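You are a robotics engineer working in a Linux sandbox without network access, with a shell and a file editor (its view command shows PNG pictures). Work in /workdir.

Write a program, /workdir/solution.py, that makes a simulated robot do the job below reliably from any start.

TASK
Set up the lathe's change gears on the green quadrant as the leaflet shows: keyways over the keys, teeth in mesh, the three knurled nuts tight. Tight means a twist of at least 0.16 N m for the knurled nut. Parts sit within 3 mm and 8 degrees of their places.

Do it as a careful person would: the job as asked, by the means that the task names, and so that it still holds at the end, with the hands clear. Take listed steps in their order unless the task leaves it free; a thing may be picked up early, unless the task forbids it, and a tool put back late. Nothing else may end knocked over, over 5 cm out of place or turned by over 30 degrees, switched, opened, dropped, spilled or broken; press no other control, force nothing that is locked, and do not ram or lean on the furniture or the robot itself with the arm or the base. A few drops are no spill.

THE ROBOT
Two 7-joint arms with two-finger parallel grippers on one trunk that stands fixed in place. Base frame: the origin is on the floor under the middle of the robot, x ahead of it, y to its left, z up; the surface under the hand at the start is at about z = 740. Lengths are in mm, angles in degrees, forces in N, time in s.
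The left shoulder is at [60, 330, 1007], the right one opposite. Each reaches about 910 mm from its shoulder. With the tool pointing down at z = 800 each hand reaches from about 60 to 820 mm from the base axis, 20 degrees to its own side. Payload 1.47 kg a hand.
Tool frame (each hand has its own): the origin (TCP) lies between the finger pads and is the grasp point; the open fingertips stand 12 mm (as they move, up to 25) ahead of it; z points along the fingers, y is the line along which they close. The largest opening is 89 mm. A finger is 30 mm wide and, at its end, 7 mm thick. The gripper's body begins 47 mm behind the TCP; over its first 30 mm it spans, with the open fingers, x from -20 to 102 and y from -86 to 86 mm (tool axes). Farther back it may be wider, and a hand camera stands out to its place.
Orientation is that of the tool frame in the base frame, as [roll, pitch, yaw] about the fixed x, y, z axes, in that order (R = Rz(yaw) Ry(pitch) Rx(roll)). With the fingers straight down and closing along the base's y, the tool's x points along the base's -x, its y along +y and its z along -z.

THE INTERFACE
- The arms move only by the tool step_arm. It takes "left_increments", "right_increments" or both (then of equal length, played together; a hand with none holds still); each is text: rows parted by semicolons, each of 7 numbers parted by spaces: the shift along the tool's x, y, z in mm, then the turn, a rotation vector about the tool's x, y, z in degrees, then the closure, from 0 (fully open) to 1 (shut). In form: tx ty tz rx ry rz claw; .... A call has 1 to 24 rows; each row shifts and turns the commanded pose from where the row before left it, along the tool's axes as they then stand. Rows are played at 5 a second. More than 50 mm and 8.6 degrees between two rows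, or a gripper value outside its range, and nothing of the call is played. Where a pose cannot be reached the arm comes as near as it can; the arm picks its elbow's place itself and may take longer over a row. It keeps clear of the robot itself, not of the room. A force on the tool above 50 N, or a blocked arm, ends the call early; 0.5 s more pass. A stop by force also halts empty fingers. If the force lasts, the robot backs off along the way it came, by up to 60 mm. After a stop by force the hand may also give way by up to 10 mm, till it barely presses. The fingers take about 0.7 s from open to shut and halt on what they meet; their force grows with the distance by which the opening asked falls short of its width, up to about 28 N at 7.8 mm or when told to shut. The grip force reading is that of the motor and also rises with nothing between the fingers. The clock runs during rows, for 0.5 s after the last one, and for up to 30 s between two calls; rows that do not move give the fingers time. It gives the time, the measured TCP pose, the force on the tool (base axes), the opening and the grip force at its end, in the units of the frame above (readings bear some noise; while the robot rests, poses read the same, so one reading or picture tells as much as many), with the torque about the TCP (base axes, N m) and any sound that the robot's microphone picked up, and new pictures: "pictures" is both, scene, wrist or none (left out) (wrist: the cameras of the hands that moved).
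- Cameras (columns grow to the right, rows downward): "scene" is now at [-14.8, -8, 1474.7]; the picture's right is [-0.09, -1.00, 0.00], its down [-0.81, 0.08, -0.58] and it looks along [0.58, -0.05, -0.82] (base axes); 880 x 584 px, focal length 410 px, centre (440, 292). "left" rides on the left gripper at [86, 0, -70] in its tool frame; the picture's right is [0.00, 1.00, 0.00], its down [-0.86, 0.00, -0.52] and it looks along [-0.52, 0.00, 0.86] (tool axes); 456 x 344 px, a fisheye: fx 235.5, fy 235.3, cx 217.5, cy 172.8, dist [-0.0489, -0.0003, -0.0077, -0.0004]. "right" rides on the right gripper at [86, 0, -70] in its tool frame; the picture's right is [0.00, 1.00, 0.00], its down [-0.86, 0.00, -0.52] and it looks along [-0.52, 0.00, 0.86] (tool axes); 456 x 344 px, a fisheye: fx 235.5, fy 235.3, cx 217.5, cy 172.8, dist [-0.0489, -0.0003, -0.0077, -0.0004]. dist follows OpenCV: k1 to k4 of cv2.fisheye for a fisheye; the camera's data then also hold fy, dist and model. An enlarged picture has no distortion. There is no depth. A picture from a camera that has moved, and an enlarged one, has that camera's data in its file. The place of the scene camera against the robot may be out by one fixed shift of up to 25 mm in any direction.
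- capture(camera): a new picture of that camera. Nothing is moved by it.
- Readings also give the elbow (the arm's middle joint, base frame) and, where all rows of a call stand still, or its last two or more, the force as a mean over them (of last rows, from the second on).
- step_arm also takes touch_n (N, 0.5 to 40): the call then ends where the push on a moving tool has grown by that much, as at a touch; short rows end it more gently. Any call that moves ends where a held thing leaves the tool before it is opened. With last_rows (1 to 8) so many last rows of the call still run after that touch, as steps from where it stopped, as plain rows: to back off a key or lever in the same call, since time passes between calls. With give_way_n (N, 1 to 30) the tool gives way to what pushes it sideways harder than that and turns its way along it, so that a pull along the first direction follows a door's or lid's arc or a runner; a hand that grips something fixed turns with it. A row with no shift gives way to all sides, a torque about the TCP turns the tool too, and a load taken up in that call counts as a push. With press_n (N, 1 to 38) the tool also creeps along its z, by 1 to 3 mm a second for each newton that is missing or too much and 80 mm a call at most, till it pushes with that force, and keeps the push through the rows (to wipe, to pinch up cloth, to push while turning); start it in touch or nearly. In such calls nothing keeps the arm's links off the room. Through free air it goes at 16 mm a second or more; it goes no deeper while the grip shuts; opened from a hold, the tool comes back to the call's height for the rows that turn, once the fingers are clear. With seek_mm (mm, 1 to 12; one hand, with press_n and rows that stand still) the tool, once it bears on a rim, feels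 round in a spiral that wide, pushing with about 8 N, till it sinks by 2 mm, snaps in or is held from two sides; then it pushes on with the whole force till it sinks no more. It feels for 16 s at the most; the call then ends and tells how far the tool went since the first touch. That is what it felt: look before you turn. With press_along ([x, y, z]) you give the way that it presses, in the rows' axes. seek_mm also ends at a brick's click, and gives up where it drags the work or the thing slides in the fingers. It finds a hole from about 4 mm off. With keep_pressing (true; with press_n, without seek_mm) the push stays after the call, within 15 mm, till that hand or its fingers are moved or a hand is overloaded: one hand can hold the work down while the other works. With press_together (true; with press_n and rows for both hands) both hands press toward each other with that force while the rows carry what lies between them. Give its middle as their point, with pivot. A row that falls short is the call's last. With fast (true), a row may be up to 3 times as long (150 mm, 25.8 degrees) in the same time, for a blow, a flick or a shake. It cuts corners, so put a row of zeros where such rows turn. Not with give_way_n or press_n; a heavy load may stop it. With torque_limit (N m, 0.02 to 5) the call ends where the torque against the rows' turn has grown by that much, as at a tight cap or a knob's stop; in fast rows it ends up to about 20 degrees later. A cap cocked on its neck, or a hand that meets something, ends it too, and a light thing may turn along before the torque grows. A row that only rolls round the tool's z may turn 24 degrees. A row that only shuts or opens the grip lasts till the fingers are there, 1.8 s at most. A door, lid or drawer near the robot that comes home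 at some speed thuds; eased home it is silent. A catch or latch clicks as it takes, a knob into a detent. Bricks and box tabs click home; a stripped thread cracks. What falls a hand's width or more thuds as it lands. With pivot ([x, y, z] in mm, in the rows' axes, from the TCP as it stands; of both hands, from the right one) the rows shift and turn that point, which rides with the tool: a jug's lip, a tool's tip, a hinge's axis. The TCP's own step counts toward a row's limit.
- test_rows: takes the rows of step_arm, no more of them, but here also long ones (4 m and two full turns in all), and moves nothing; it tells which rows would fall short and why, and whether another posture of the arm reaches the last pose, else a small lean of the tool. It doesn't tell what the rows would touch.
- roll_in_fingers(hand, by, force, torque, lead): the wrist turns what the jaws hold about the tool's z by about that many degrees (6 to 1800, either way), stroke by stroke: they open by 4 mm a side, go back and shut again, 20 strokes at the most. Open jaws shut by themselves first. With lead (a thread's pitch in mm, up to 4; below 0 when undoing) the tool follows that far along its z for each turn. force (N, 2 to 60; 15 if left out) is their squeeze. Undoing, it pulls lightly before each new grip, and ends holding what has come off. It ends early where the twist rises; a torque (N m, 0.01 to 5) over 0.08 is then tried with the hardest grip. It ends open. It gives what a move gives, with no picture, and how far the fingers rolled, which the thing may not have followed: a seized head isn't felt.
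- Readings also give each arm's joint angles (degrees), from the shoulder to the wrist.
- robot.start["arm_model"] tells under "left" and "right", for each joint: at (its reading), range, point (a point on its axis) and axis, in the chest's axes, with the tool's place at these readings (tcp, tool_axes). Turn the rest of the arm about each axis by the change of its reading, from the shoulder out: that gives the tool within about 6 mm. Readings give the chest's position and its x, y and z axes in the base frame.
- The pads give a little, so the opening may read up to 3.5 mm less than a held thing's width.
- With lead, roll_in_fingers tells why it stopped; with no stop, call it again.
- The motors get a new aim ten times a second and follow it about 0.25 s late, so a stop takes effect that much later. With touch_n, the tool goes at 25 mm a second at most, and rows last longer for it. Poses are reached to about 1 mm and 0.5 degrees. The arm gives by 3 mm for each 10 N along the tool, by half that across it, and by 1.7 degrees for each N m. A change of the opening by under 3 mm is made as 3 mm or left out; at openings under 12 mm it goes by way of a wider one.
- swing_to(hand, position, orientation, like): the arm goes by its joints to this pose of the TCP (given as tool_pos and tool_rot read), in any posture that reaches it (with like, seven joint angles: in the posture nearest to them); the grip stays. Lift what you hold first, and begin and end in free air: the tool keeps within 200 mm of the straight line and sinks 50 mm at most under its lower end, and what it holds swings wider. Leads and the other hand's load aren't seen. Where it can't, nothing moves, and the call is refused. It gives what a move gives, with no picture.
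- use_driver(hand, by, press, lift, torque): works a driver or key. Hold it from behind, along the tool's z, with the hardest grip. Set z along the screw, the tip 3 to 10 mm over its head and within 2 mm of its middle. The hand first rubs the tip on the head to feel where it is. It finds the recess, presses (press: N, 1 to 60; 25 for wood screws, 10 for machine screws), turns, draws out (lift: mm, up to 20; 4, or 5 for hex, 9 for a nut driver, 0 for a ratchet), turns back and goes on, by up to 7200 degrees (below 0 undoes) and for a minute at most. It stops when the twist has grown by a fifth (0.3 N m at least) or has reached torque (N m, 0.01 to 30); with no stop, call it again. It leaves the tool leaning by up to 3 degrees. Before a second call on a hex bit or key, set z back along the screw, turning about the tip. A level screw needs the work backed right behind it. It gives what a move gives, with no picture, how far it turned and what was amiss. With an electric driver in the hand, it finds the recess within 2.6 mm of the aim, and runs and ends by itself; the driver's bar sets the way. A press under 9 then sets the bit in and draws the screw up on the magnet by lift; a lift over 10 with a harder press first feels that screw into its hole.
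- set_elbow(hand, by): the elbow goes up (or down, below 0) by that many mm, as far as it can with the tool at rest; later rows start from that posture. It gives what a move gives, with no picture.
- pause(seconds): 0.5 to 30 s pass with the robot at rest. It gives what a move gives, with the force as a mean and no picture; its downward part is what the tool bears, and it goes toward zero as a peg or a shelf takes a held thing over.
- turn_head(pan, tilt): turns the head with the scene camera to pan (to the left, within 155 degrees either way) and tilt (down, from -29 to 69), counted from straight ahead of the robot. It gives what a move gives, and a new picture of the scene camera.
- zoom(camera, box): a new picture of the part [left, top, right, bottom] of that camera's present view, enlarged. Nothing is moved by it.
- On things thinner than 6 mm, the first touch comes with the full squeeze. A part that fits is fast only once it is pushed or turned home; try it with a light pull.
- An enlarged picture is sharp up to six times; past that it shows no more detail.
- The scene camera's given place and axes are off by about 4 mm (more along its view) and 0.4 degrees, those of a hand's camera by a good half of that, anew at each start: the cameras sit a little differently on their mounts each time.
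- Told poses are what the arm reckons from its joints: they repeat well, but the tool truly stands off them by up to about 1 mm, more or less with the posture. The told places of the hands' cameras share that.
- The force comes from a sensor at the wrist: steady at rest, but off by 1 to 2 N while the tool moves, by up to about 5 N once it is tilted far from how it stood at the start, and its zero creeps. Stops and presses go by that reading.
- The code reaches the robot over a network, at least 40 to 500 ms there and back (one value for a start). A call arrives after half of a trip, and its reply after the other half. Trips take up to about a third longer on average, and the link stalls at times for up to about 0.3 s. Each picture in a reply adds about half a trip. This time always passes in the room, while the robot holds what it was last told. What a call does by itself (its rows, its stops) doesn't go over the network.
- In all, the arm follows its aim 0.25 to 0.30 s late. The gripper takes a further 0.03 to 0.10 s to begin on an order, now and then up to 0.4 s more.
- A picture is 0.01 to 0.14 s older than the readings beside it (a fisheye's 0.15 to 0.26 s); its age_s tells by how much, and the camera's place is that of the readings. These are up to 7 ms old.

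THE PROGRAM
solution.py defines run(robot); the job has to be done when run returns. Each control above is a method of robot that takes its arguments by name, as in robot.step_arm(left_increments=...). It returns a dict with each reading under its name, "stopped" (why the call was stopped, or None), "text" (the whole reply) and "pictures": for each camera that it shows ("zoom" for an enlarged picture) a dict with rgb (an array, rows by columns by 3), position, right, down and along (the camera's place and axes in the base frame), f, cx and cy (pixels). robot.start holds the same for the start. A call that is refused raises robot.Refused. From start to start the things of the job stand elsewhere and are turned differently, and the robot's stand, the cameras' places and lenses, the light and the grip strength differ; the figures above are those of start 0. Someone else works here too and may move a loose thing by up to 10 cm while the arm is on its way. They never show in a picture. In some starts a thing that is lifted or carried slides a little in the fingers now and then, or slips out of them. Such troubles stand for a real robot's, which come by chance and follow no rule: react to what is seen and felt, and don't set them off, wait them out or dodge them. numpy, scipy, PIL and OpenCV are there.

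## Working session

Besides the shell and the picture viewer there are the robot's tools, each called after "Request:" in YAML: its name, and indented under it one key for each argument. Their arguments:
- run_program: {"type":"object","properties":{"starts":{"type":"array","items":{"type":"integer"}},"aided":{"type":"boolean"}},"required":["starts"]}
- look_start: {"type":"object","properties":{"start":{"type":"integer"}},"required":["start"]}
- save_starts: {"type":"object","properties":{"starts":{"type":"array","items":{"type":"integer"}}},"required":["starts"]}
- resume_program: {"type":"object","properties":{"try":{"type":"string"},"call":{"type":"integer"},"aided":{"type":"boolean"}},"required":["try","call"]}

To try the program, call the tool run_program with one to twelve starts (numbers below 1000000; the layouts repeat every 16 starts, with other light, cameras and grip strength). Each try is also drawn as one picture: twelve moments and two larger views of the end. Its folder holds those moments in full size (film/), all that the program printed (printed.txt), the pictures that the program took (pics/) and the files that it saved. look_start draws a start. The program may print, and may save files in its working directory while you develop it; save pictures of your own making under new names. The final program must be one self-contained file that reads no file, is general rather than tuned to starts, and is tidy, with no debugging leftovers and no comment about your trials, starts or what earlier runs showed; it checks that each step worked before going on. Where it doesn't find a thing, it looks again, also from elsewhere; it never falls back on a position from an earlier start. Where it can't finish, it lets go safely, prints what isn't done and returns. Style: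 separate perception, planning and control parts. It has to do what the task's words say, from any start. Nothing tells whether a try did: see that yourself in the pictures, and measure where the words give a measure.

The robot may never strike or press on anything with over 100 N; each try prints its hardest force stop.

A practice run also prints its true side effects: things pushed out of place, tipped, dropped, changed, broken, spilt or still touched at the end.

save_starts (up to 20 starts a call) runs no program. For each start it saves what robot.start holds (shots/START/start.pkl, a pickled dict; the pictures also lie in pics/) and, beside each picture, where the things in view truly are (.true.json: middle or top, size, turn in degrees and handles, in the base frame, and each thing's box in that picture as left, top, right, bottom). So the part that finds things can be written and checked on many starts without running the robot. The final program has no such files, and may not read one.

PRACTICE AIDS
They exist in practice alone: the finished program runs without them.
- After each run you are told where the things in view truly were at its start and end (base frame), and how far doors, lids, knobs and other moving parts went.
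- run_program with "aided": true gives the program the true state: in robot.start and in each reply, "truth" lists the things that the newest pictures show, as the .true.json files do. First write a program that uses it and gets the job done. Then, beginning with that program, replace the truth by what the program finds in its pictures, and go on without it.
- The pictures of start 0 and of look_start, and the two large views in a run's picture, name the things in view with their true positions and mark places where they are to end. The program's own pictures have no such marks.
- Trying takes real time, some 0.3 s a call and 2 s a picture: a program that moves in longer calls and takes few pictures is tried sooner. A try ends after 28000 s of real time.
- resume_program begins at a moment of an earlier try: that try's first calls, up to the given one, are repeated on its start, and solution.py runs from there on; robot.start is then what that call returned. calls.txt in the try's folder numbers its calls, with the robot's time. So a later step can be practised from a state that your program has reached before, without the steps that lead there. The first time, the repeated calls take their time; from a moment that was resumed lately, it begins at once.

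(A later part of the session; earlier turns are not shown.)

```bash
cd /workdir && cat src/a_head.py src/b_measures.py src/c_geometry.py src/h_chain.py src/i_room.py
```

```text
"""Sets up the lathe's change gears on the quadrant, as the leaflet shows.

The file has five parts: measures, geometry, perception, planning and control.
Lengths are in mm, angles in degrees, forces in N; places are in the robot's base frame.
"""
import itertools
import math
from dataclasses import dataclass, field
from functools import cached_property, lru_cache

import cv2
import numpy as np
from scipy import ndimage, optimize
from scipy.spatial.transform import Rotation

# ======================================================================================================
# Measures of the kit and of the robot
# ======================================================================================================

TABLE, BOARD_TOP, PEG_SEAT, QUADRANT_TOP, STUD_TOP = 740.0, 754.0, 761.0, 768.0, 800.0

# The board's own frame: the origin in the middle of its top, x to the front, y toward the FEED end.
BOARD_HALF = (100.0, 255.0)
QUADRANT_MIDDLE, QUADRANT_HALF, FRAME_HALF = (25.0, 0.0), (24.0, 85.0), (34.0, 95.0)
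STUD_SPOTS = ((25.0, -43.2), (25.0, 0.0), (25.0, 44.3))
WASHER_SPOT = (25.0, -74.0)
GEAR_PEGS = ((-40, -205), (-45, -115), (-62, -35), (-62, 35), (-45, 125), (-40, 205))
SMALL_PEGS = ((55, -225), (55, -173), (55, -121), (55, 122), (55, 176), (55, 230))
LEAFLET_SLOPE, LEAFLET_HEIGHT = 2.1, 270.0
WOOD_COLOUR, TABLE_COLOUR = (200, 168, 118), (98, 121, 100)

DRAWN_KEYS = (0.0, 0.0, 7.5)  # how far the leaflet turns each key from the front, so that the teeth mesh
THREAD_PITCH, TIGHT_TORQUE, TIGHTENING_TORQUE = 1.25, 0.16, 0.24

FULL_OPENING, FINGER_HALF_WIDTH = 88.8, 15.0


def fingertip(opening):
    """How far the fingertips stand ahead of the tool's origin."""
    return float(np.interp(opening, [0, 18, 31, 44, 62, FULL_OPENING], [24.0, 24.9, 24.7, 23.5, 20.5, 12.2]))


# ======================================================================================================
# Geometry
# ======================================================================================================

X, Y, Z = np.eye(3)


def unit(v):
    return v / (np.linalg.norm(v, axis=-1, keepdims=True) + 1e-12)


def wrap(angle, period=360.0):
    return (angle + period / 2) % period - period / 2


def turn(axis, angle):
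    """The rotation by an angle about a unit axis."""
    a = math.radians(angle)
    k = np.array([[0, -axis[2], axis[1]], [axis[2], 0, -axis[0]], [-axis[1], axis[0], 0]])
    return np.eye(3) + math.sin(a) * k + (1 - math.cos(a)) * k @ k


def turn_vector(rot):
    return Rotation.from_matrix(rot).as_rotvec(degrees=True)


def turn_by(vector):
    return Rotation.from_rotvec(vector, degrees=True).as_matrix()


def turn_onto(a, b):
    """The shortest rotation that takes the unit vector a to b."""
    axis = np.cross(a, b)
    if np.linalg.norm(axis) < 1e-9:
        axis = np.cross(a, X if abs(a[0]) < 0.9 else Y)
    return turn(unit(axis), angle_between(a, b))


def angle_between(a, b):
    return math.degrees(math.acos(np.clip(a @ b, -1, 1)))


def bearing(v):
    return math.degrees(math.atan2(v[1], v[0]))


def level(angle):
    """The level unit vector of that bearing."""
    return turn(Z, angle)[:, 0]


@dataclass
class Pose:
    p: np.ndarray
    R: np.ndarray = field(default_factory=lambda: np.eye(3))

    def __matmul__(self, other):
        return Pose(self.p + self.R @ other.p, self.R @ other.R)

    def inverse(self):
        return Pose(-self.R.T @ self.p, self.R.T)

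    def apply(self, points):
        return np.asarray(points, float) @ self.R.T + self.p

    def local(self, points):
        return (np.asarray(points, float) - self.p) @ self.R

    def shifted(self, by):
        return Pose(self.p + by, self.R)

    def turned(self, rot, about):
        return Pose(about + rot @ (self.p - about), rot @ self.R)

    @property
    def axis(self):
        return self.R[:, 2]

    @property
    def tilt(self):
        return angle_between(self.axis, Z)

    @property
    def heading(self):
        """The bearing of the x axis: of a part's key or keyway, or of a hand's camera."""
        return bearing(turn_onto(self.axis, math.copysign(1, self.axis[2]) * Z) @ self.R[:, 0])


def rim(radius, z=0.0, around=(0, 0)):
    a = np.linspace(0, 2 * math.pi, 20, endpoint=False)
    return np.c_[around[0] + radius * np.cos(a), around[1] + radius * np.sin(a), 0 * a + z]


def rectangle(half, z=0.0, around=(0, 0)):
    return np.array([(around[0] + i * half[0], around[1] + j * half[1], z) for i in (-1, 1) for j in (-1, 1)])


# ======================================================================================================
# Planning: what the arms reach
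# ======================================================================================================

def pointing_down(heading, lean=0.0):
    """The tool's axes with the camera toward that bearing; a lean above 0 raises the camera."""
    return turn(Z, heading) @ np.diag([1.0, -1.0, -1.0]) @ turn(Y, lean)


class Chain:
    """An arm's joints, with the elbow kept above the line from shoulder to wrist."""
    WRIST = 247.0
    FREE = [0, 1, 3, 4, 5, 6]

    def __init__(self, start, side):
        model = start["arm_model"][side]
        chest = Pose(np.array(start["chest position"]), Rotation.from_matrix(np.array(start["chest axes"]).T).as_matrix())
        self.at, self.range = np.array(model["at"]), np.array(model["range"])
        self.points, self.axes = chest.apply(model["point"]), unit(np.array(model["axis"]) @ chest.R.T)
        self.tool = chest @ Pose(np.array(model["tcp"]), Rotation.from_matrix(np.array(model["tool_axes"]).T).as_matrix())
        self.roll = math.copysign(1, self.axes[6] @ self.tool.axis)  # the last joint's sense about the tool's z

    def forward(self, joints):
        """The tool's pose, and each joint's point and axis."""
        rot, shift, points, axes = np.eye(3), np.zeros(3), [], []
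        for point, axis, angle in zip(self.points, self.axes, joints - self.at):
            points.append(rot @ point + shift)
            axes.append(rot @ axis)
            step = turn(axis, angle)
            shift, rot = shift + rot @ (point - step @ point), rot @ step
        return Pose(shift, rot) @ self.tool, np.array(points), np.array(axes)

    def solve(self, pose, near=None):
        """The joint angles for this pose, or None."""
        if near is None:
            out = pose.p - self.WRIST * pose.axis - self.points[0]
            joints = np.array([bearing(out) * self.axes[0, 2], 10, 0, 100, 0, 70, 0])
            tool, _, axes = self.forward(joints)
            joints[6] = bearing([tool.R[:, 0] @ pose.R[:, 0], np.cross(tool.R[:, 0], pose.R[:, 0]) @ axes[6]])
        else:
            joints = np.array(near, float)
        for _ in range(30):
            tool, points, axes = self.forward(joints)
            miss = np.r_[pose.p - tool.p, 200 * np.radians(turn_vector(pose.R @ tool.R.T))]
            if np.linalg.norm(miss) < 0.5:
                if near is None:
                    joints[6] = wrap(joints[6])
                return joints
            slopes = np.r_[np.cross(axes, tool.p - points).T, 200 * axes.T][:, self.FREE]
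            step = np.degrees(np.linalg.solve(slopes.T @ slopes + 25 * np.eye(6), slopes.T @ miss))
            joints[self.FREE] += step / max(1, abs(step).max() / 20)
        return None

    def allows(self, joints, spare=8):
        """Whether the joints are that far clear of their stops, of the stretched elbow and of the straight wrist."""
        return (joints is not None and np.all(abs(joints - self.range.mean(1)) < np.ptp(self.range, axis=1) / 2 - spare)
                and joints[3] > 25 + spare and joints[5] > 7 + spare and abs(joints[4]) < 118 - spare)

    def reaches(self, pose, lift=0.0):
        """Whether the arm reaches the pose, and can lift the tool from there by so much."""
        joints = self.solve(pose)
        return self.allows(joints) and self.allows(self.solve(pose.shifted(lift * Z), joints))

    def follows(self, poses, joints):
        """Whether the arm can keep to a path, from those joint angles on."""
        joints = joints * np.isin(np.arange(7), self.FREE)
        for index, pose in enumerate(poses):
            joints = self.solve(pose, joints)
            if joints is None or index > 3 and not self.allows(joints, 1):
                return False
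        return True


# ======================================================================================================
# Planning: the room that a hand takes, and its routes
# ======================================================================================================

def box_points(step, x, y, z):
    """Points on a box's two x faces and on its face toward the fingertips, and the same mirrored in y."""
    ticks = [np.linspace(low, high, math.ceil((high - low) / step) + 1) for low, high in (x, y, z)]
    points = np.stack(np.meshgrid(*ticks), -1).reshape(-1, 3)
    points = points[np.isin(points[:, 0], x) | (points[:, 2] == z[1])]
    return np.r_[points, points * [1, -1, 1]]


@lru_cache(None)
def hand_points(narrow, wide):
    """Points on what the hand sweeps between two openings: on its fingers, and on the rest of it."""
    tip, inner, outer = fingertip(narrow), narrow / 2, wide / 2
    fingers = [box_points(2.5, (-FINGER_HALF_WIDTH, FINGER_HALF_WIDTH), (inner, outer + 7), (tip - 40, tip)),
               box_points(2.5, (-9, 9), (inner + 7, outer + 14.5), (tip - 45, tip - 8.5))]
    body = [((-14, 14), (inner, outer + 17), (-50, tip - 42)), ((-7, 7), (outer + 17, outer + 43), (-80, tip - 55)),
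            ((-21, 21), (0, 53), (-70, -47)), ((-30, 30), (0, 54), (-115, -70)), ((-40, 40), (0, 55), (-240, -115)),
            ((70, 105), (0, 14), (-105, -63)), ((-58, -32), (0, 16), (-124, -82))]
    return np.concatenate(fingers), np.concatenate([box_points(11, *box) for box in body])


class Room:
    """The free space over a map of heights."""

    def __init__(self, heights):
        self.maps = {0: heights}

    def rise(self, points, margin):
        """How far the points have to rise to be over everything within the margin of them."""
        if margin not in self.maps:
            disc = cv2.getStructuringElement(cv2.MORPH_ELLIPSE, (2 * margin + 1,) * 2)
            self.maps[margin] = cv2.dilate(self.maps[0], disc)
        return float((self.maps[margin][cell(points)] - points[:, 2]).max())

    def fits(self, pose, hand, margin):
        """Whether the hand has room at that pose, and so on its way straight down to it."""
        fingers, body = hand
        return self.rise(pose.apply(fingers), margin) < -1.4 and self.rise(pose.apply(body), 8) < -4

    def travel_height(self, pose, points, margin=12):
        """The lowest height of the tool at which those points of it pass over everything, seen or not."""
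        points = pose.apply(points)
        return pose.p[2] + max(self.rise(points, margin), BOARD_TOP + BUSH_SHAPE.height - points[:, 2].min()) + 9


def carried_points(opening, held=None):
    fingers, body = hand_points(round(opening), round(opening))
    return np.concatenate([fingers[::5], body] + (held.outline() if held else []))


def blend(a, b, swing):
    """Poses from a to b, over which the heading changes by swing."""
    count = math.ceil(max(np.linalg.norm((b.p - a.p)[:2]) / 28, (abs(swing) + angle_between(a.axis, b.axis)) / 7.5) - 1e-4)
    return [Pose(a.p + s * (b.p - a.p),
                 turn_onto(-Z, unit(a.axis + s * (b.axis - a.axis))) @ pointing_down(a.heading + s * swing))
            for s in np.arange(1, count + 1) / count]


def plan_route(chain, joints, room, start, goal, points):
    """Poses that lead up from the start, over to the goal and down to it; None if there are none."""
    swing = wrap(goal.heading - start.heading)
    end = chain.solve(goal)
    if end is not None and abs(joints[6] - chain.roll * swing - end[6]) > 180:
        swing -= math.copysign(360, swing)
    routes = []
    for straighten, back in itertools.product((False, True), (0, 70, 140, 210)):
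        near = min(start.p[0], goal.p[0]) + 40 - back if back else math.inf
        first, last = (Pose(pose.p + min(0, near - pose.p[0]) * X, pointing_down(pose.heading) if straighten else pose.R)
                       for pose in (start, goal))
        path = [start] + blend(start, first, 0) + blend(first, last, swing) + blend(last, goal, 0)
        needed = ndimage.maximum_filter1d([room.travel_height(pose, points) for pose in path], 5)
        heights = np.minimum(np.maximum.accumulate(needed), np.maximum.accumulate(needed[::-1])[::-1])
        path = [start] + [pose.shifted(max(0, z - pose.p[2]) * Z) for pose, z in zip(path, heights)] + [goal]
        routes.append((heights.max() + 0.3 * back + 40 * straighten, path))
    return next((path for _, path in sorted(routes, key=lambda r: r[0]) if chain.follows(path, joints)), None)


def plan_looks(chain, room, point, spots, heading=180.0, margin=12):
    """Poses with the same axes from which the camera sees the point; spots: the point's places in the tool's frame."""
    points = carried_points(FULL_OPENING)
    options = itertools.product(range(-180, 180, 20), (0, -12, -24, 15, 30, 45, 58), (0, -30), (0, 30, 60))
    for swing, lean, nearer, higher in sorted(options, key=lambda o: abs(o[0]) / 4 + abs(o[1]) - o[2] / 4 + o[3] / 2):
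        rot = pointing_down(heading + swing, lean)
        poses = [Pose(point - rot @ (np.array(spot) + [nearer, 0, higher]), rot) for spot in spots]
        if all(room.travel_height(pose, points, margin) <= pose.p[2] for pose in poses) and all(map(chain.reaches, poses)):
            return poses
    return None
```

```bash
cd /workdir && cat src/j_grasp.py hooks.py t16.py lib.py
```

```text
# ======================================================================================================
# Planning: grasps, and where they lead
# ======================================================================================================

FITS = ((4.5, 4, 0), (3.5, 2, 7), (2.5, 1, 15))  # the fingers' gap at each side, their margin, and the cost of so little
LEANS = range(-30, 67, 3)
ENTRY_FOOT = {BUSH: 768.0, NUT: 798.0}           # how far down the fingers bring a part
RING_ENTRY_FOOT = 787.0
FLANGE_WIDTH, FLANGE_BAND, FLANGE_COST = 22.0, (0, 3), 40
LIFT = 75.0                                      # the reach that an arm needs over a grasp
FIRST_TURN = 110.0                               # how far a nut is turned before the fingers first let go of it
NUT_GRIP_HEIGHT = 801.0                          # of the fingertips: on the knurl, their backs over the next nut


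@dataclass
class Grasp:
    pose: Pose    # of the tool
    held: Part    # in the tool's frame
    width: float  # of what the pads take
    gap: float
    margin: int

    @classmethod
    def of(cls, part, rot, middle, *fit):
        """The grasp with these tool axes that has the part's middle at that place of the tool."""
        held = Part(part.kind, part.kind.shape.centred(middle, rot.T @ part.pose.R))
        return cls(Pose(part.middle - rot @ middle, rot), held, *fit)

    @property
    def opening(self):
        return self.width + 2 * self.gap

    @property
    def hand(self):
        return hand_points(self.width, self.opening)


def holds(part, rot, across, deep, width, band):
    """Of these places of the part's middle between the fingers, those where the pads take the band; and their costs."""
    shape, in_tool = part.kind.shape, rot.T @ part.pose.R
    line = np.outer(np.arange(band[0] + 0.25, band[1], 0.5) - shape.height / 2, in_tool[:, 2])
    wider = np.linalg.norm(shape.points[:, :2], axis=1) > width / 2 + 1
    proud = (shape.points[wider & (shape.round | part.upright)] - shape.middle) @ in_tool.T
    proud = proud[abs(proud[:, 1]) > width / 2 - 0.3]
    x, depth = (v.reshape(-1, 1) for v in np.meshgrid(across, deep))
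    contact = 0.5 * ((abs(line[:, 0] + x) < FINGER_HALF_WIDTH - 2) & (line[:, 2] < depth - 1.5)).sum(1)
    fouled = ((abs(proud[:, 0] + x) < FINGER_HALF_WIDTH + 1.5) & (proud[:, 2] < depth + 1.5)).any(1)
    good = (contact >= min(5, band[1] - band[0])) & ~fouled
    middle = line.mean(0)
    costs = 1.5 * np.maximum(13 - contact, 0) + 0.7 * abs(x[:, 0] + middle[0]) + 0.1 * depth[:, 0]
    costs += 2 * np.maximum(middle[2] + 4 - depth[:, 0], 0) * (len(line) < 10)
    return np.c_[x, 0 * x, fingertip(width) - depth][good], costs[good]


def straightened(part, within=6):
    """The part with a tilt of less than that taken out, as an error of the fit."""
    axis = math.copysign(1, part.pose.axis[2]) * Z
    if angle_between(part.pose.axis, axis) > within:
        return part
    return Part(part.kind, part.pose.turned(turn_onto(part.pose.axis, axis), part.middle))


def plan_mount(chain, room, part, seat, across=(0, -2, 2, -4, 4, -6, 6)):
    """A grasp of an upright part that can bring it to the seat, and the seat's pose for it; None if there is none."""
    part, kind, options = straightened(part), part.kind, []
    for swing in range(0, 360, 10):
        rot = pointing_down(part.pose.heading + swing if kind is not NUT else swing)
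        facing = abs(wrap(swing)) / 12 if kind is BUSH else abs(wrap(swing + 90, 180)) / 12 if kind.is_ring else 0
        if chain.reaches(Pose(part.middle + 20 * Z, rot), LIFT):
            middles, costs = holds(part, rot, across, np.arange(-4, 7.1, 1.0), kind.width, kind.band)
            options += [(cost + facing + extra, rot, middle, kind.width, gap, margin)
                        for middle, cost in zip(middles, costs) for gap, margin, extra in FITS]
    refused = set()
    for _, *option in sorted(options, key=lambda o: o[0]):
        grasp = Grasp.of(part, *option)
        if round(grasp.pose.heading) not in refused and room.fits(grasp.pose, grasp.hand, grasp.margin):
            entries = entry_seats(chain, grasp.held, seat)
            for entry in entries:
                if room.fits(entry @ grasp.held.pose.inverse(), grasp.hand, min(grasp.margin, 2)):
                    return grasp, entry
            refused |= set() if entries else {round(grasp.pose.heading)}
    return None


def entry_seat(bench, step, heading):
    """The pose to which the fingers bring the step's part; a ring goes on a little toward the key."""
    place = bench.studs[step.stud].p + step.kind.is_ring * 0.6 * level(heading)
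    return Pose(np.r_[place[:2], ENTRY_FOOT.get(step.kind, RING_ENTRY_FOOT)], turn(Z, heading))


def entry_seats(chain, held, seat):
    """The poses that the held part may take at the seat, of those that the arm reaches."""
    def tool(pose):
        return pose @ held.pose.inverse()

    if held.kind is not NUT:
        return [seat] if all(chain.reaches(pose) for pose in (tool(seat), sight_pose(tool(seat), held))) else []
    seats = [Pose(seat.p, pointing_down(heading) @ held.pose.R) for heading in (180, 150, 120, 90, 270, 300, 330, 0, 60)]
    return [s for s in seats if chain.reaches(sight_pose(tool(s), held)) and chain.reaches(tool(s))
            and chain.roll * chain.solve(tool(s))[6] + FIRST_TURN < 165]


def sight_pose(tool, held):
    """A pose beside and over the studs from which the camera sees the stud past the held part."""
    return tool.shifted(-45 * level(tool.heading) + (STUD_TOP + 14 - (tool @ held.pose).p[2]) * Z)


def plan_astride(chain, stud, key_heading, height, opening):
    """The tool's pose with the fingertips at that height on either side of a stud, and the key between them."""
    poses = [Pose(np.r_[stud[:2], height + fingertip(opening)], pointing_down(key_heading + swing))
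             for swing in (0, -15, 15, -30, 30, 180, 160, -160)]
    return next((pose for pose in poses if chain.reaches(pose, LIFT)), None)


def turn_cost(part, tilt, staged):
    """The cost of letting the part go at that tilt; None where that gains nothing."""
    if tilt < 24:
        return 0.8 * tilt if not (part.upright and staged) else None
    if part.pose.tilt > 135 and 70 < tilt < 106:
        return 100 + abs(tilt - 88)
    return 200 if abs(tilt - part.pose.tilt) < 2 and not staged else None


@lru_cache(None)
def hand_depth(width, lean):
    """How far the leaning hand reaches below its origin, with the margins that it needs."""
    fingers, body = (-(points @ pointing_down(0, lean)[2]).min() for points in hand_points(width, width + 9))
    return max(fingers + 1.5, body + 4.5)


def release_heights(shape, in_tool, middles, width, lean):
    """The tool's heights at which a part so held is let go over the table, and how far it then falls."""
    rot = pointing_down(0, lean)
    touching = shape.depth(rot @ in_tool) - middles @ rot[2]
    heights = np.maximum(touching, hand_depth(width, lean))
    return TABLE + heights, heights - touching


def shift_options(part, rot, width, band, staged):
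    """The ways of holding the part with these tool axes, each with its cost and the best lean to set it down at."""
    in_tool = rot.T @ part.pose.R
    across, deep = (range(-12, 13, 3), range(-4, 12, 2)) if part.upright else (range(-20, 21, 2), range(-4, 16))
    middles, costs = holds(part, rot, across, deep, width, band)
    ends = np.full((len(LEANS), len(middles)), np.inf)
    for row, lean in zip(ends, LEANS):
        cost = turn_cost(part, angle_between(pointing_down(0, lean) @ in_tool[:, 2], Z), staged)
        if cost is not None and (width == part.kind.width or cost >= 100):
            falls = release_heights(part.kind.shape, in_tool, middles, width, lean)[1]
            row[falls < 2.5] = (costs + cost + 4 * falls + lean_cost(lean))[falls < 2.5]
    return [(column.min(), middle, LEANS[column.argmin()]) for middle, column in zip(middles, ends.T)
            if column.min() < np.inf]


def lean_cost(lean):
    return abs(lean) / 8 + max(0, lean - 57, -24 - lean)


def plan_shift(chain, room, part, spots, staged):
    """A grasp, and a pose that sets the part down at a free spot, as nearly upright as can be; None if there is none."""
    part, options, toward = straightened(part), [], bearing(part.pose.axis)
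    grips = [(part.kind.width, part.kind.band, 0)] + [(FLANGE_WIDTH, FLANGE_BAND, FLANGE_COST)] * (part.kind is BUSH)
    if abs(part.pose.tilt - 90) > 84:
        turns = itertools.product(range(0, 360, 15), LEANS[::2] if part.upright else LEANS)
    else:
        turns = itertools.product((toward, toward + 180), LEANS)
    for heading, lean in turns:
        rot = pointing_down(heading, lean)
        if chain.reaches(Pose(part.middle - 17 * rot[:, 2], rot), LIFT):
            options += [(cost + lean_cost(lean) + grip_cost + extra, end, rot, middle, width, gap, margin)
                        for width, band, grip_cost in grips
                        for cost, middle, end in shift_options(part, rot, width, band, staged)
                        for gap, margin, extra in FITS]
    for _, end, *option in sorted(options, key=lambda o: o[0]):
        grasp = Grasp.of(part, *option)
        put = room.fits(grasp.pose, grasp.hand, grasp.margin) and plan_put_down(chain, room, grasp, spots, end, grasp.pose)
        if put:
            return grasp, put
    return None


def plan_put_down(chain, room, grasp, spots, lean, start):
    """The tool's pose that sets the held part down with that lean, at the first free spot that a route leads to."""
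    held, points = grasp.held, carried_points(grasp.width, grasp.held)
    height = release_heights(held.kind.shape, held.pose.R, held.middle, grasp.width, lean)[0]
    for spot, swing in itertools.product(spots, sorted(range(-180, 180, 20), key=abs)):
        rot = pointing_down(start.heading + swing, lean)
        pose = Pose(np.r_[(spot - rot @ held.middle)[:2], height], rot)
        wrist = pose.p - Chain.WRIST * pose.axis
        own_side = (wrist[1] - spot[1]) * chain.points[0][1] > -40 * abs(chain.points[0][1])
        if (own_side and wrist[0] > 200 and room.fits(pose, grasp.hand, 4) and chain.reaches(pose, LIFT)
                and plan_route(chain, chain.solve(start), room, start, pose, points)):
            return pose
    return None


def free_spots(bench, room, near):
    """Free places on the table in front of the board, the nearest first."""
    spots = [np.array([bench.board.p[0] - back, y, TABLE]) for back in (195, 240, 285) for y in (-105, -35, 35, 105)]
    spots = [spot for spot in spots if bench.table[cell(rim(60, 0, spot))].all() and room.rise(spot[None], 60) < 1]
    return sorted(spots, key=lambda spot: np.linalg.norm(spot - near))


def choose_side(chains, place, stud):
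    """The arm that reaches both the place and the stud with the tool straight down; else the one nearer to the place."""
    def distance(side, point):
        return np.linalg.norm((point - chains[side].points[0])[:2])

    def reaches(side, point):
        away = bearing(point - chains[side].points[0])
        return chains[side].reaches(Pose(point + 20 * Z, pointing_down(away)), LIFT)

    both = [side for side in chains if reaches(side, place) and reaches(side, stud)]
    return min(both or chains, key=lambda side: max(distance(side, place), distance(side, stud) if both else 0))


def wanted_heading(bench, step):
    """Where the part's key has to point: as the leaflet draws it, and in mesh with the gear beside it."""
    drawn = [bench.board.heading + angle for angle in DRAWN_KEYS]
    mate = next((s for s in bench.done if s.kind.teeth and s.foot == step.foot and s.stud == step.stud - 1), None)
    if not (mate and step.kind.teeth):
        return drawn[step.stud]
    off = wrap(bench.studs[mate.stud].heading - drawn[mate.stud])
    return drawn[step.stud] - wrap(off, 360 / mate.kind.teeth) * mate.kind.teeth / step.kind.teeth


# ---- dev hooks
import sys,pickle,traceback,time as _time
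np.set_printoptions(precision=1,suppress=True,linewidth=220)
LOG=None; TRUTH=[]; NPIC=[0]; NCALL=[0]; JOB=[None]
def log(*a): print(*a,file=LOG,flush=True)
NAMES={BUSH:'keyed bush',NUT:'knurled nut',STEEL_GEAR:'small steel gear',IRON_GEAR:'large iron gear',WHITE_GEAR:'white nylon gear',BLUE_GEAR:'blue nylon gear',COLLAR:'spacer collar'}
def ps(p): return '%s h%.1f t%.1f'%(p.p,p.heading%360,min(p.tilt,180-p.tilt) if p.tilt>150 else p.tilt)
def true_of(kind,m):
    T=[t for t in TRUTH if t['name']==NAMES[kind]]
    if not T: return ''
    t=min(T,key=lambda t:np.linalg.norm(m-t['centre'])); return ' TRUE d%s h%.0f t%s'%(m-t['centre'],(t['yaw']-90)%360,t.get('tilt'))
def shot(tag,views,items,data=None):
    ims=[]
    for v in views:
        im=cv2.resize(v.rgb,None,fx=1.5,fy=1.5,interpolation=cv2.INTER_CUBIC)
        for shape,pose in items:
            for u in shape.edges(pose,v)[1]: im[tuple(np.clip(np.rint((u[::-1]+.5)*1.5-.5).astype(int),0,np.array(im.shape[:2])-2))]=(255,0,255)
        ims.append(im)
    NPIC[0]+=1; n='f%03d_%s'%(NPIC[0],tag); cv2.imwrite(n+'.jpg',np.hstack(ims)[...,::-1],[1,90])
    pickle.dump(dict(views=[(cv2.imencode('.png',v.rgb)[1],v.camera.p,v.camera.R,v.f,v.centre,[(b.p,b.R,h) for b,h in v.screens]) for v in views],data=data),open(n+'.pkl','wb')); return n
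class Spy:
    def __init__(s,r): s.r=r; s.start=r.start; s.Refused=r.Refused
    def __getattr__(s,name):
        def f(**k):
            global TRUTH
            NCALL[0]+=1
            try: r=getattr(s.r,name)(**k)
            except s.r.Refused as e: log('    #%d REFUSED'%NCALL[0],name,e); raise
            if r.get('pictures') and r.get('truth') is not None: TRUTH=r['truth']
            h=k.get('hand') or ('left' if 'left_increments' in k else 'right' if 'right_increments' in k else None)
            if h:
                o={a:b for a,b in k.items() if a not in('hand','position','orientation','like','pivot') and 'increm' not in a}; rows=k.get(h+'_increments','')
                R=Rotation.from_euler('xyz',r[h+'_tool_rot'],degrees=True).as_matrix(); q=r[h+'_joint angles']
                log('    #%d %.0f %s %s%s'%(NCALL[0],r['time'],h[0],name if not rows else '%dr'%(rows.count(';')+1),o or ''),ps(Pose(np.array(r[h+'_tool_pos']),R)),'F',r[h+'_wrist_force'],'Mz',r[h+'_moment'][2],'w',r[h+'_grip_width'],'j3 %.0f j7 %.0f'%(q[2],q[6]),r.get('fingers rolled',''),r.get('sound',''),(r['stopped'] or '')[:110])
            return r
        return f
def hook(name,after):
    g=globals(); f=g[name]
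    def w(*a,**k):
        t=_time.process_time(); r=f(*a,**k); after(r,_time.process_time()-t,*a,**k); return r
    g[name]=w
def pk(p): return (p.p,p.R)
def oth(o): return [(s.height,pk(p)) for s,p in o]
hook('inspect',lambda r,t,kind,views,place,floors,reach=26,others=():log('  inspect %.1fs'%t,kind.name,place,shot('insp',views,[(kind.shape,r.pose)] if r else [],(kind.name,place,floors)),r and '%s q%.2f'%(ps(r.pose),r.score)+true_of(kind,r.middle)))
hook('fit_held',lambda r,t,held,view:log('  held %.1fs'%t,shot('held',[view],[(held.kind.shape,r.pose)],(held.kind.name,pk(held.pose))),r.pose.p-held.pose.p,turn_vector(r.pose.R@held.pose.R.T),'q%.2f'%r.quality))
hook('fit_stack',lambda r,t,shape,pose,views,others,reach=5:log('  stack %.1fs'%t,shot('stack',views,[(shape,r.pose)],(pk(pose),oth(others))),ps(r.pose),'d',r.pose.p-pose.p,'q%.2f'%r.quality))
hook('fit_on_stud',lambda r,t,step,stud,views,others:log('  on_stud %.1fs'%t,shot('on',views,[(step.kind.shape,r.pose)] if r else [],(STEPS.index(step),pk(stud),oth(others))),r and '%s q%.2f'%(ps(r.pose),r.score)+true_of(step.kind,r.middle)))
hook('fit_landmark',lambda r,t,part,view,reach:log('  landmark %.1fs'%t,shot('mark',[view],[(part.kind.shape,r.pose)],(part.kind.name,pk(part.pose),reach)),ps(r.pose),'q%.2f'%r.quality))
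hook('fit_camera',lambda r,t,kind,s:log('  camera',r[0].p,turn_vector(r[0].R)*10,'gear',ps(r[1]),'miss %.2f'%r[2],true_of(kind,r[1].p+5*Z)))
hook('find_parts',lambda r,t,view,bench,kinds:log('  survey %.1fs'%t,'board',ps(bench.board),' | '.join('%s %s t%.0f s%.2f'%(p.kind.name[:9],p.middle.round().astype(int),p.pose.tilt,p.score) for p in r)))
hook('plan_mount',lambda r,t,*a,**k:log('  plan_mount %.1fs'%t,r and (ps(r[0].pose),r[0].held.middle,r[0].gap,r[0].margin)))
hook('plan_shift',lambda r,t,*a,**k:log('  plan_shift %.1fs'%t,r and (ps(r[0].pose),r[0].held.middle,r[0].width,r[0].gap,r[0].margin,ps(r[1]),'tilt %.0f'%r[0].held.moved(r[1]).pose.tilt)))
_do=Job.do
def do(self,step):
    JOB[0]=self; log('STEP',STEPS.index(step),step,'call',NCALL[0])
    pickle.dump(dict(call=NCALL[0],board=pk(self.bench.board),seen=pk(self.board_as_seen),studs=[pk(s) for s in self.bench.studs],err={h:pk(a.camera_error) for h,a in self.arms.items()}),open('state%d.pkl'%STEPS.index(step),'wb'))
    return _do(self,step)
Job.do=do
_si=Setback.__init__
def si(self,*a): _si(self,*a); log('SETBACK',*a,'<',' '.join(f.name for f in traceback.extract_stack()[-7:-1]))
Setback.__init__=si
_run=run
def run(robot):
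    global LOG
    LOG=open('log.txt','w',buffering=1); t=_time.time()
    try: _run(Spy(robot))
    except Exception: log(traceback.format_exc()); print('CRASH',traceback.format_exc()[-300:])
    log('END real %.0fs'%(_time.time()-t))
exec(open('lib.py').read())
import json; FLIP=len(sys.argv)>2
def truth_part(t):
    k=KIND[t['name']]; tilt=t.get('tilt',0)
    R=turn(Z,t['yaw']-90) if tilt<4 or tilt>176 and 0 else turn(Z,t['yaw']-90)@turn(Y,tilt)
    return Part(k,k.shape.centred(np.array(t['centre'],float),R))
def bench_of(s):
    T=json.load(open(sorted(glob.glob(f'shots/{s}/pics/*scene.true.json'))[0])); T=T if isinstance(T,list) else T.get('things',T)
    q=[t for t in T if t['name']=='gear quadrant'][0]['centre']; B=Bench(Pose(np.array([q[0]+25,q[1],754.]),turn(Z,180)))
    for t in T:
        if 4<t.get('tilt',0)<176 and t['name'] in KIND and (level(t['yaw']-90)[0]>0)!=((t['centre'][0]>q[0])!=FLIP): t['yaw']+=180
    B.loose=[truth_part(t) for t in T if t['name'] in KIND]
    for p in B.loose:
        if p.pose.tilt<4: p.pose.p[2]=B.floor(p.pose.p)
    l=([t for t in T if 'leaflet' in t['name']]+[dict(centre=[q[0]+25+205,q[1],873],yaw=-90)])[0]; L=Pose(np.array(l['centre'],float),turn(Z,l['yaw']+90)).local(np.dstack([MAP_CELLS,np.zeros(MAP_SIZE)]))
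    B.leaflet=((abs(L[...,1])<230)*np.clip(2.1*(L[...,0]+68),0,270)).astype(np.float32)
    B.clutter=np.clip(1.3*(112-np.linalg.norm(MAP_CELLS-(B.board.p[:2]+[-31,-402]),axis=-1)),0,135).astype(np.float32)
    st=pickle.load(open(f'shots/{s}/start.pkl','rb')); return B,{h:Chain(st,h) for h in('left','right')}
if __name__=='__main__':
  for s in eval(sys.argv[1]):
    B,C=bench_of(s); out=[]; t0=time.time()
    for step in STEPS:
        part=[p for p in B.loose if p.kind is step.kind][0]; staged=False; txt=step.kind.name[:2]
        for it in range(5):
            room=Room(B.heights(part)); seat=Pose(np.r_[B.studs[step.stud].p[:2],ENTRY_FOOT.get(step.kind,RING_ENTRY_FOOT)],turn(Z,wanted_heading(B,step)))
            h=choose_side(C,part.middle,seat.p)
            looks=plan_looks(C[h],Room(B.heights()),part.middle,[(30,-60,80),(30,60,80)])
            if not looks: txt+=' NOLOOK'
            elif looks[0].tilt<179: txt+=' L%d/%d'%(looks[0].heading,180-looks[0].tilt)
            m=plan_mount(C[h],room,part,seat) if part.upright else None
            if m:
                g,e=m; txt+=' %s%d'%(h[0],round(g.pose.heading))+(' x%d'%g.held.middle[0] if g.held.middle[0].round() else '')+(' m%d'%g.margin if g.margin<4 else '')
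                goal=sight_pose(e@g.held.pose.inverse(),g.held)
            else:
                m=plan_shift(C[h],room,part,free_spots(B,room,part.middle),staged)
                if not m: txt+=' FAIL'; break
                g,goal=m; new=g.held.moved(goal); lean=lambda p:round(math.degrees(math.asin(p.R[2,0])))
                txt+=' [%s%d/%d w%d m%d>%d/%d t%d]'%(h[0],round(g.pose.heading),lean(g.pose),g.width,g.margin,round(goal.heading),lean(goal),new.pose.tilt)
            if looks and not plan_route(C[h],C[h].solve(looks[1]),Room(B.heights()),looks[1],g.pose,carried_points(g.opening)): txt+=' NOWAY1'
            if not plan_route(C[h],C[h].solve(g.pose),room,g.pose,goal,carried_points(g.opening,g.held)): txt+=' NOWAY2'
            if not txt.rstrip(' NOWAY12').endswith(']'): break
            rest=min(step.kind.rests,key=lambda r:abs(r-new.pose.tilt)); R=turn(Z,bearing(new.pose.axis))@turn(Y,rest) if rest else turn(Z,new.pose.heading)
            part.pose=step.kind.shape.centred(np.r_[new.middle[:2],740+step.kind.shape.depth(R)],R); staged=True
        B.loose.remove(part); B.done.append(step); B.studs[step.stud]=Pose(B.studs[step.stud].p,seat.R); out+=[txt] if len(txt)>9 else []
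    print(s,'%.0fs'%(time.time()-t0),'|'.join(out),flush=True)
import glob,pickle,sys,time
for f in sorted(glob.glob('/workdir/src/*.py')): exec(compile(open(f).read(),f,'exec'))
np.set_printoptions(precision=2,suppress=True,linewidth=200)
KIND={'keyed bush':BUSH,'knurled nut':NUT,'small steel gear':STEEL_GEAR,'large iron gear':IRON_GEAR,'white nylon gear':WHITE_GEAR,'blue nylon gear':BLUE_GEAR,'spacer collar':COLLAR}
def draw(shape,pose,view,im=None,k=2,col=(255,0,255)):
    if im is None: im=cv2.resize(view.rgb,None,fx=k,fy=k,interpolation=cv2.INTER_CUBIC)
    for u in shape.edges(pose,view)[1]: cv2.circle(im,tuple(np.rint((u+.5)*k-.5).astype(int)),1,col,-1)
    return im
def save(name,im): cv2.imwrite(name+'.png',im[...,::-1])
def mosaic(d,k=4.5):
    sc=[e for e in d['idx'] if e['tag']=='scene'][0]['pic']; T=[e['pic'] for e in d['idx'] if e['tag']=='tile']
    f=sc['f']*k; c=np.array([sc['cx'],sc['cy']])*k; size=(int(880*k),int(584*k)); out=cv2.resize(sc['rgb'],size,interpolation=cv2.INTER_CUBIC); base=out.copy()
    for t in T:
        s=f/t['f']; M=np.array([[s,0,c[0]-.5-s*(t['cx']-.5)],[0,s,c[1]-.5-s*(t['cy']-.5)]])
        g=cv2.warpAffine(base,M,(880,584),flags=cv2.WARP_INVERSE_MAP).mean((0,1))/t['rgb'].mean((0,1))
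        cv2.warpAffine(np.clip(t['rgb']*g,0,255).astype(np.uint8),M,size,out,cv2.INTER_LINEAR,cv2.BORDER_TRANSPARENT)
    return View(out,told_camera(sc),f,c-.5),View.of(sc)
def mosaic(d):
    w=View.of([e for e in d['idx'] if e['tag']=='scene'][0]['pic']); return stitch(w,[View.of(e['pic']) for e in d['idx'] if e['tag']=='tile']),w
```

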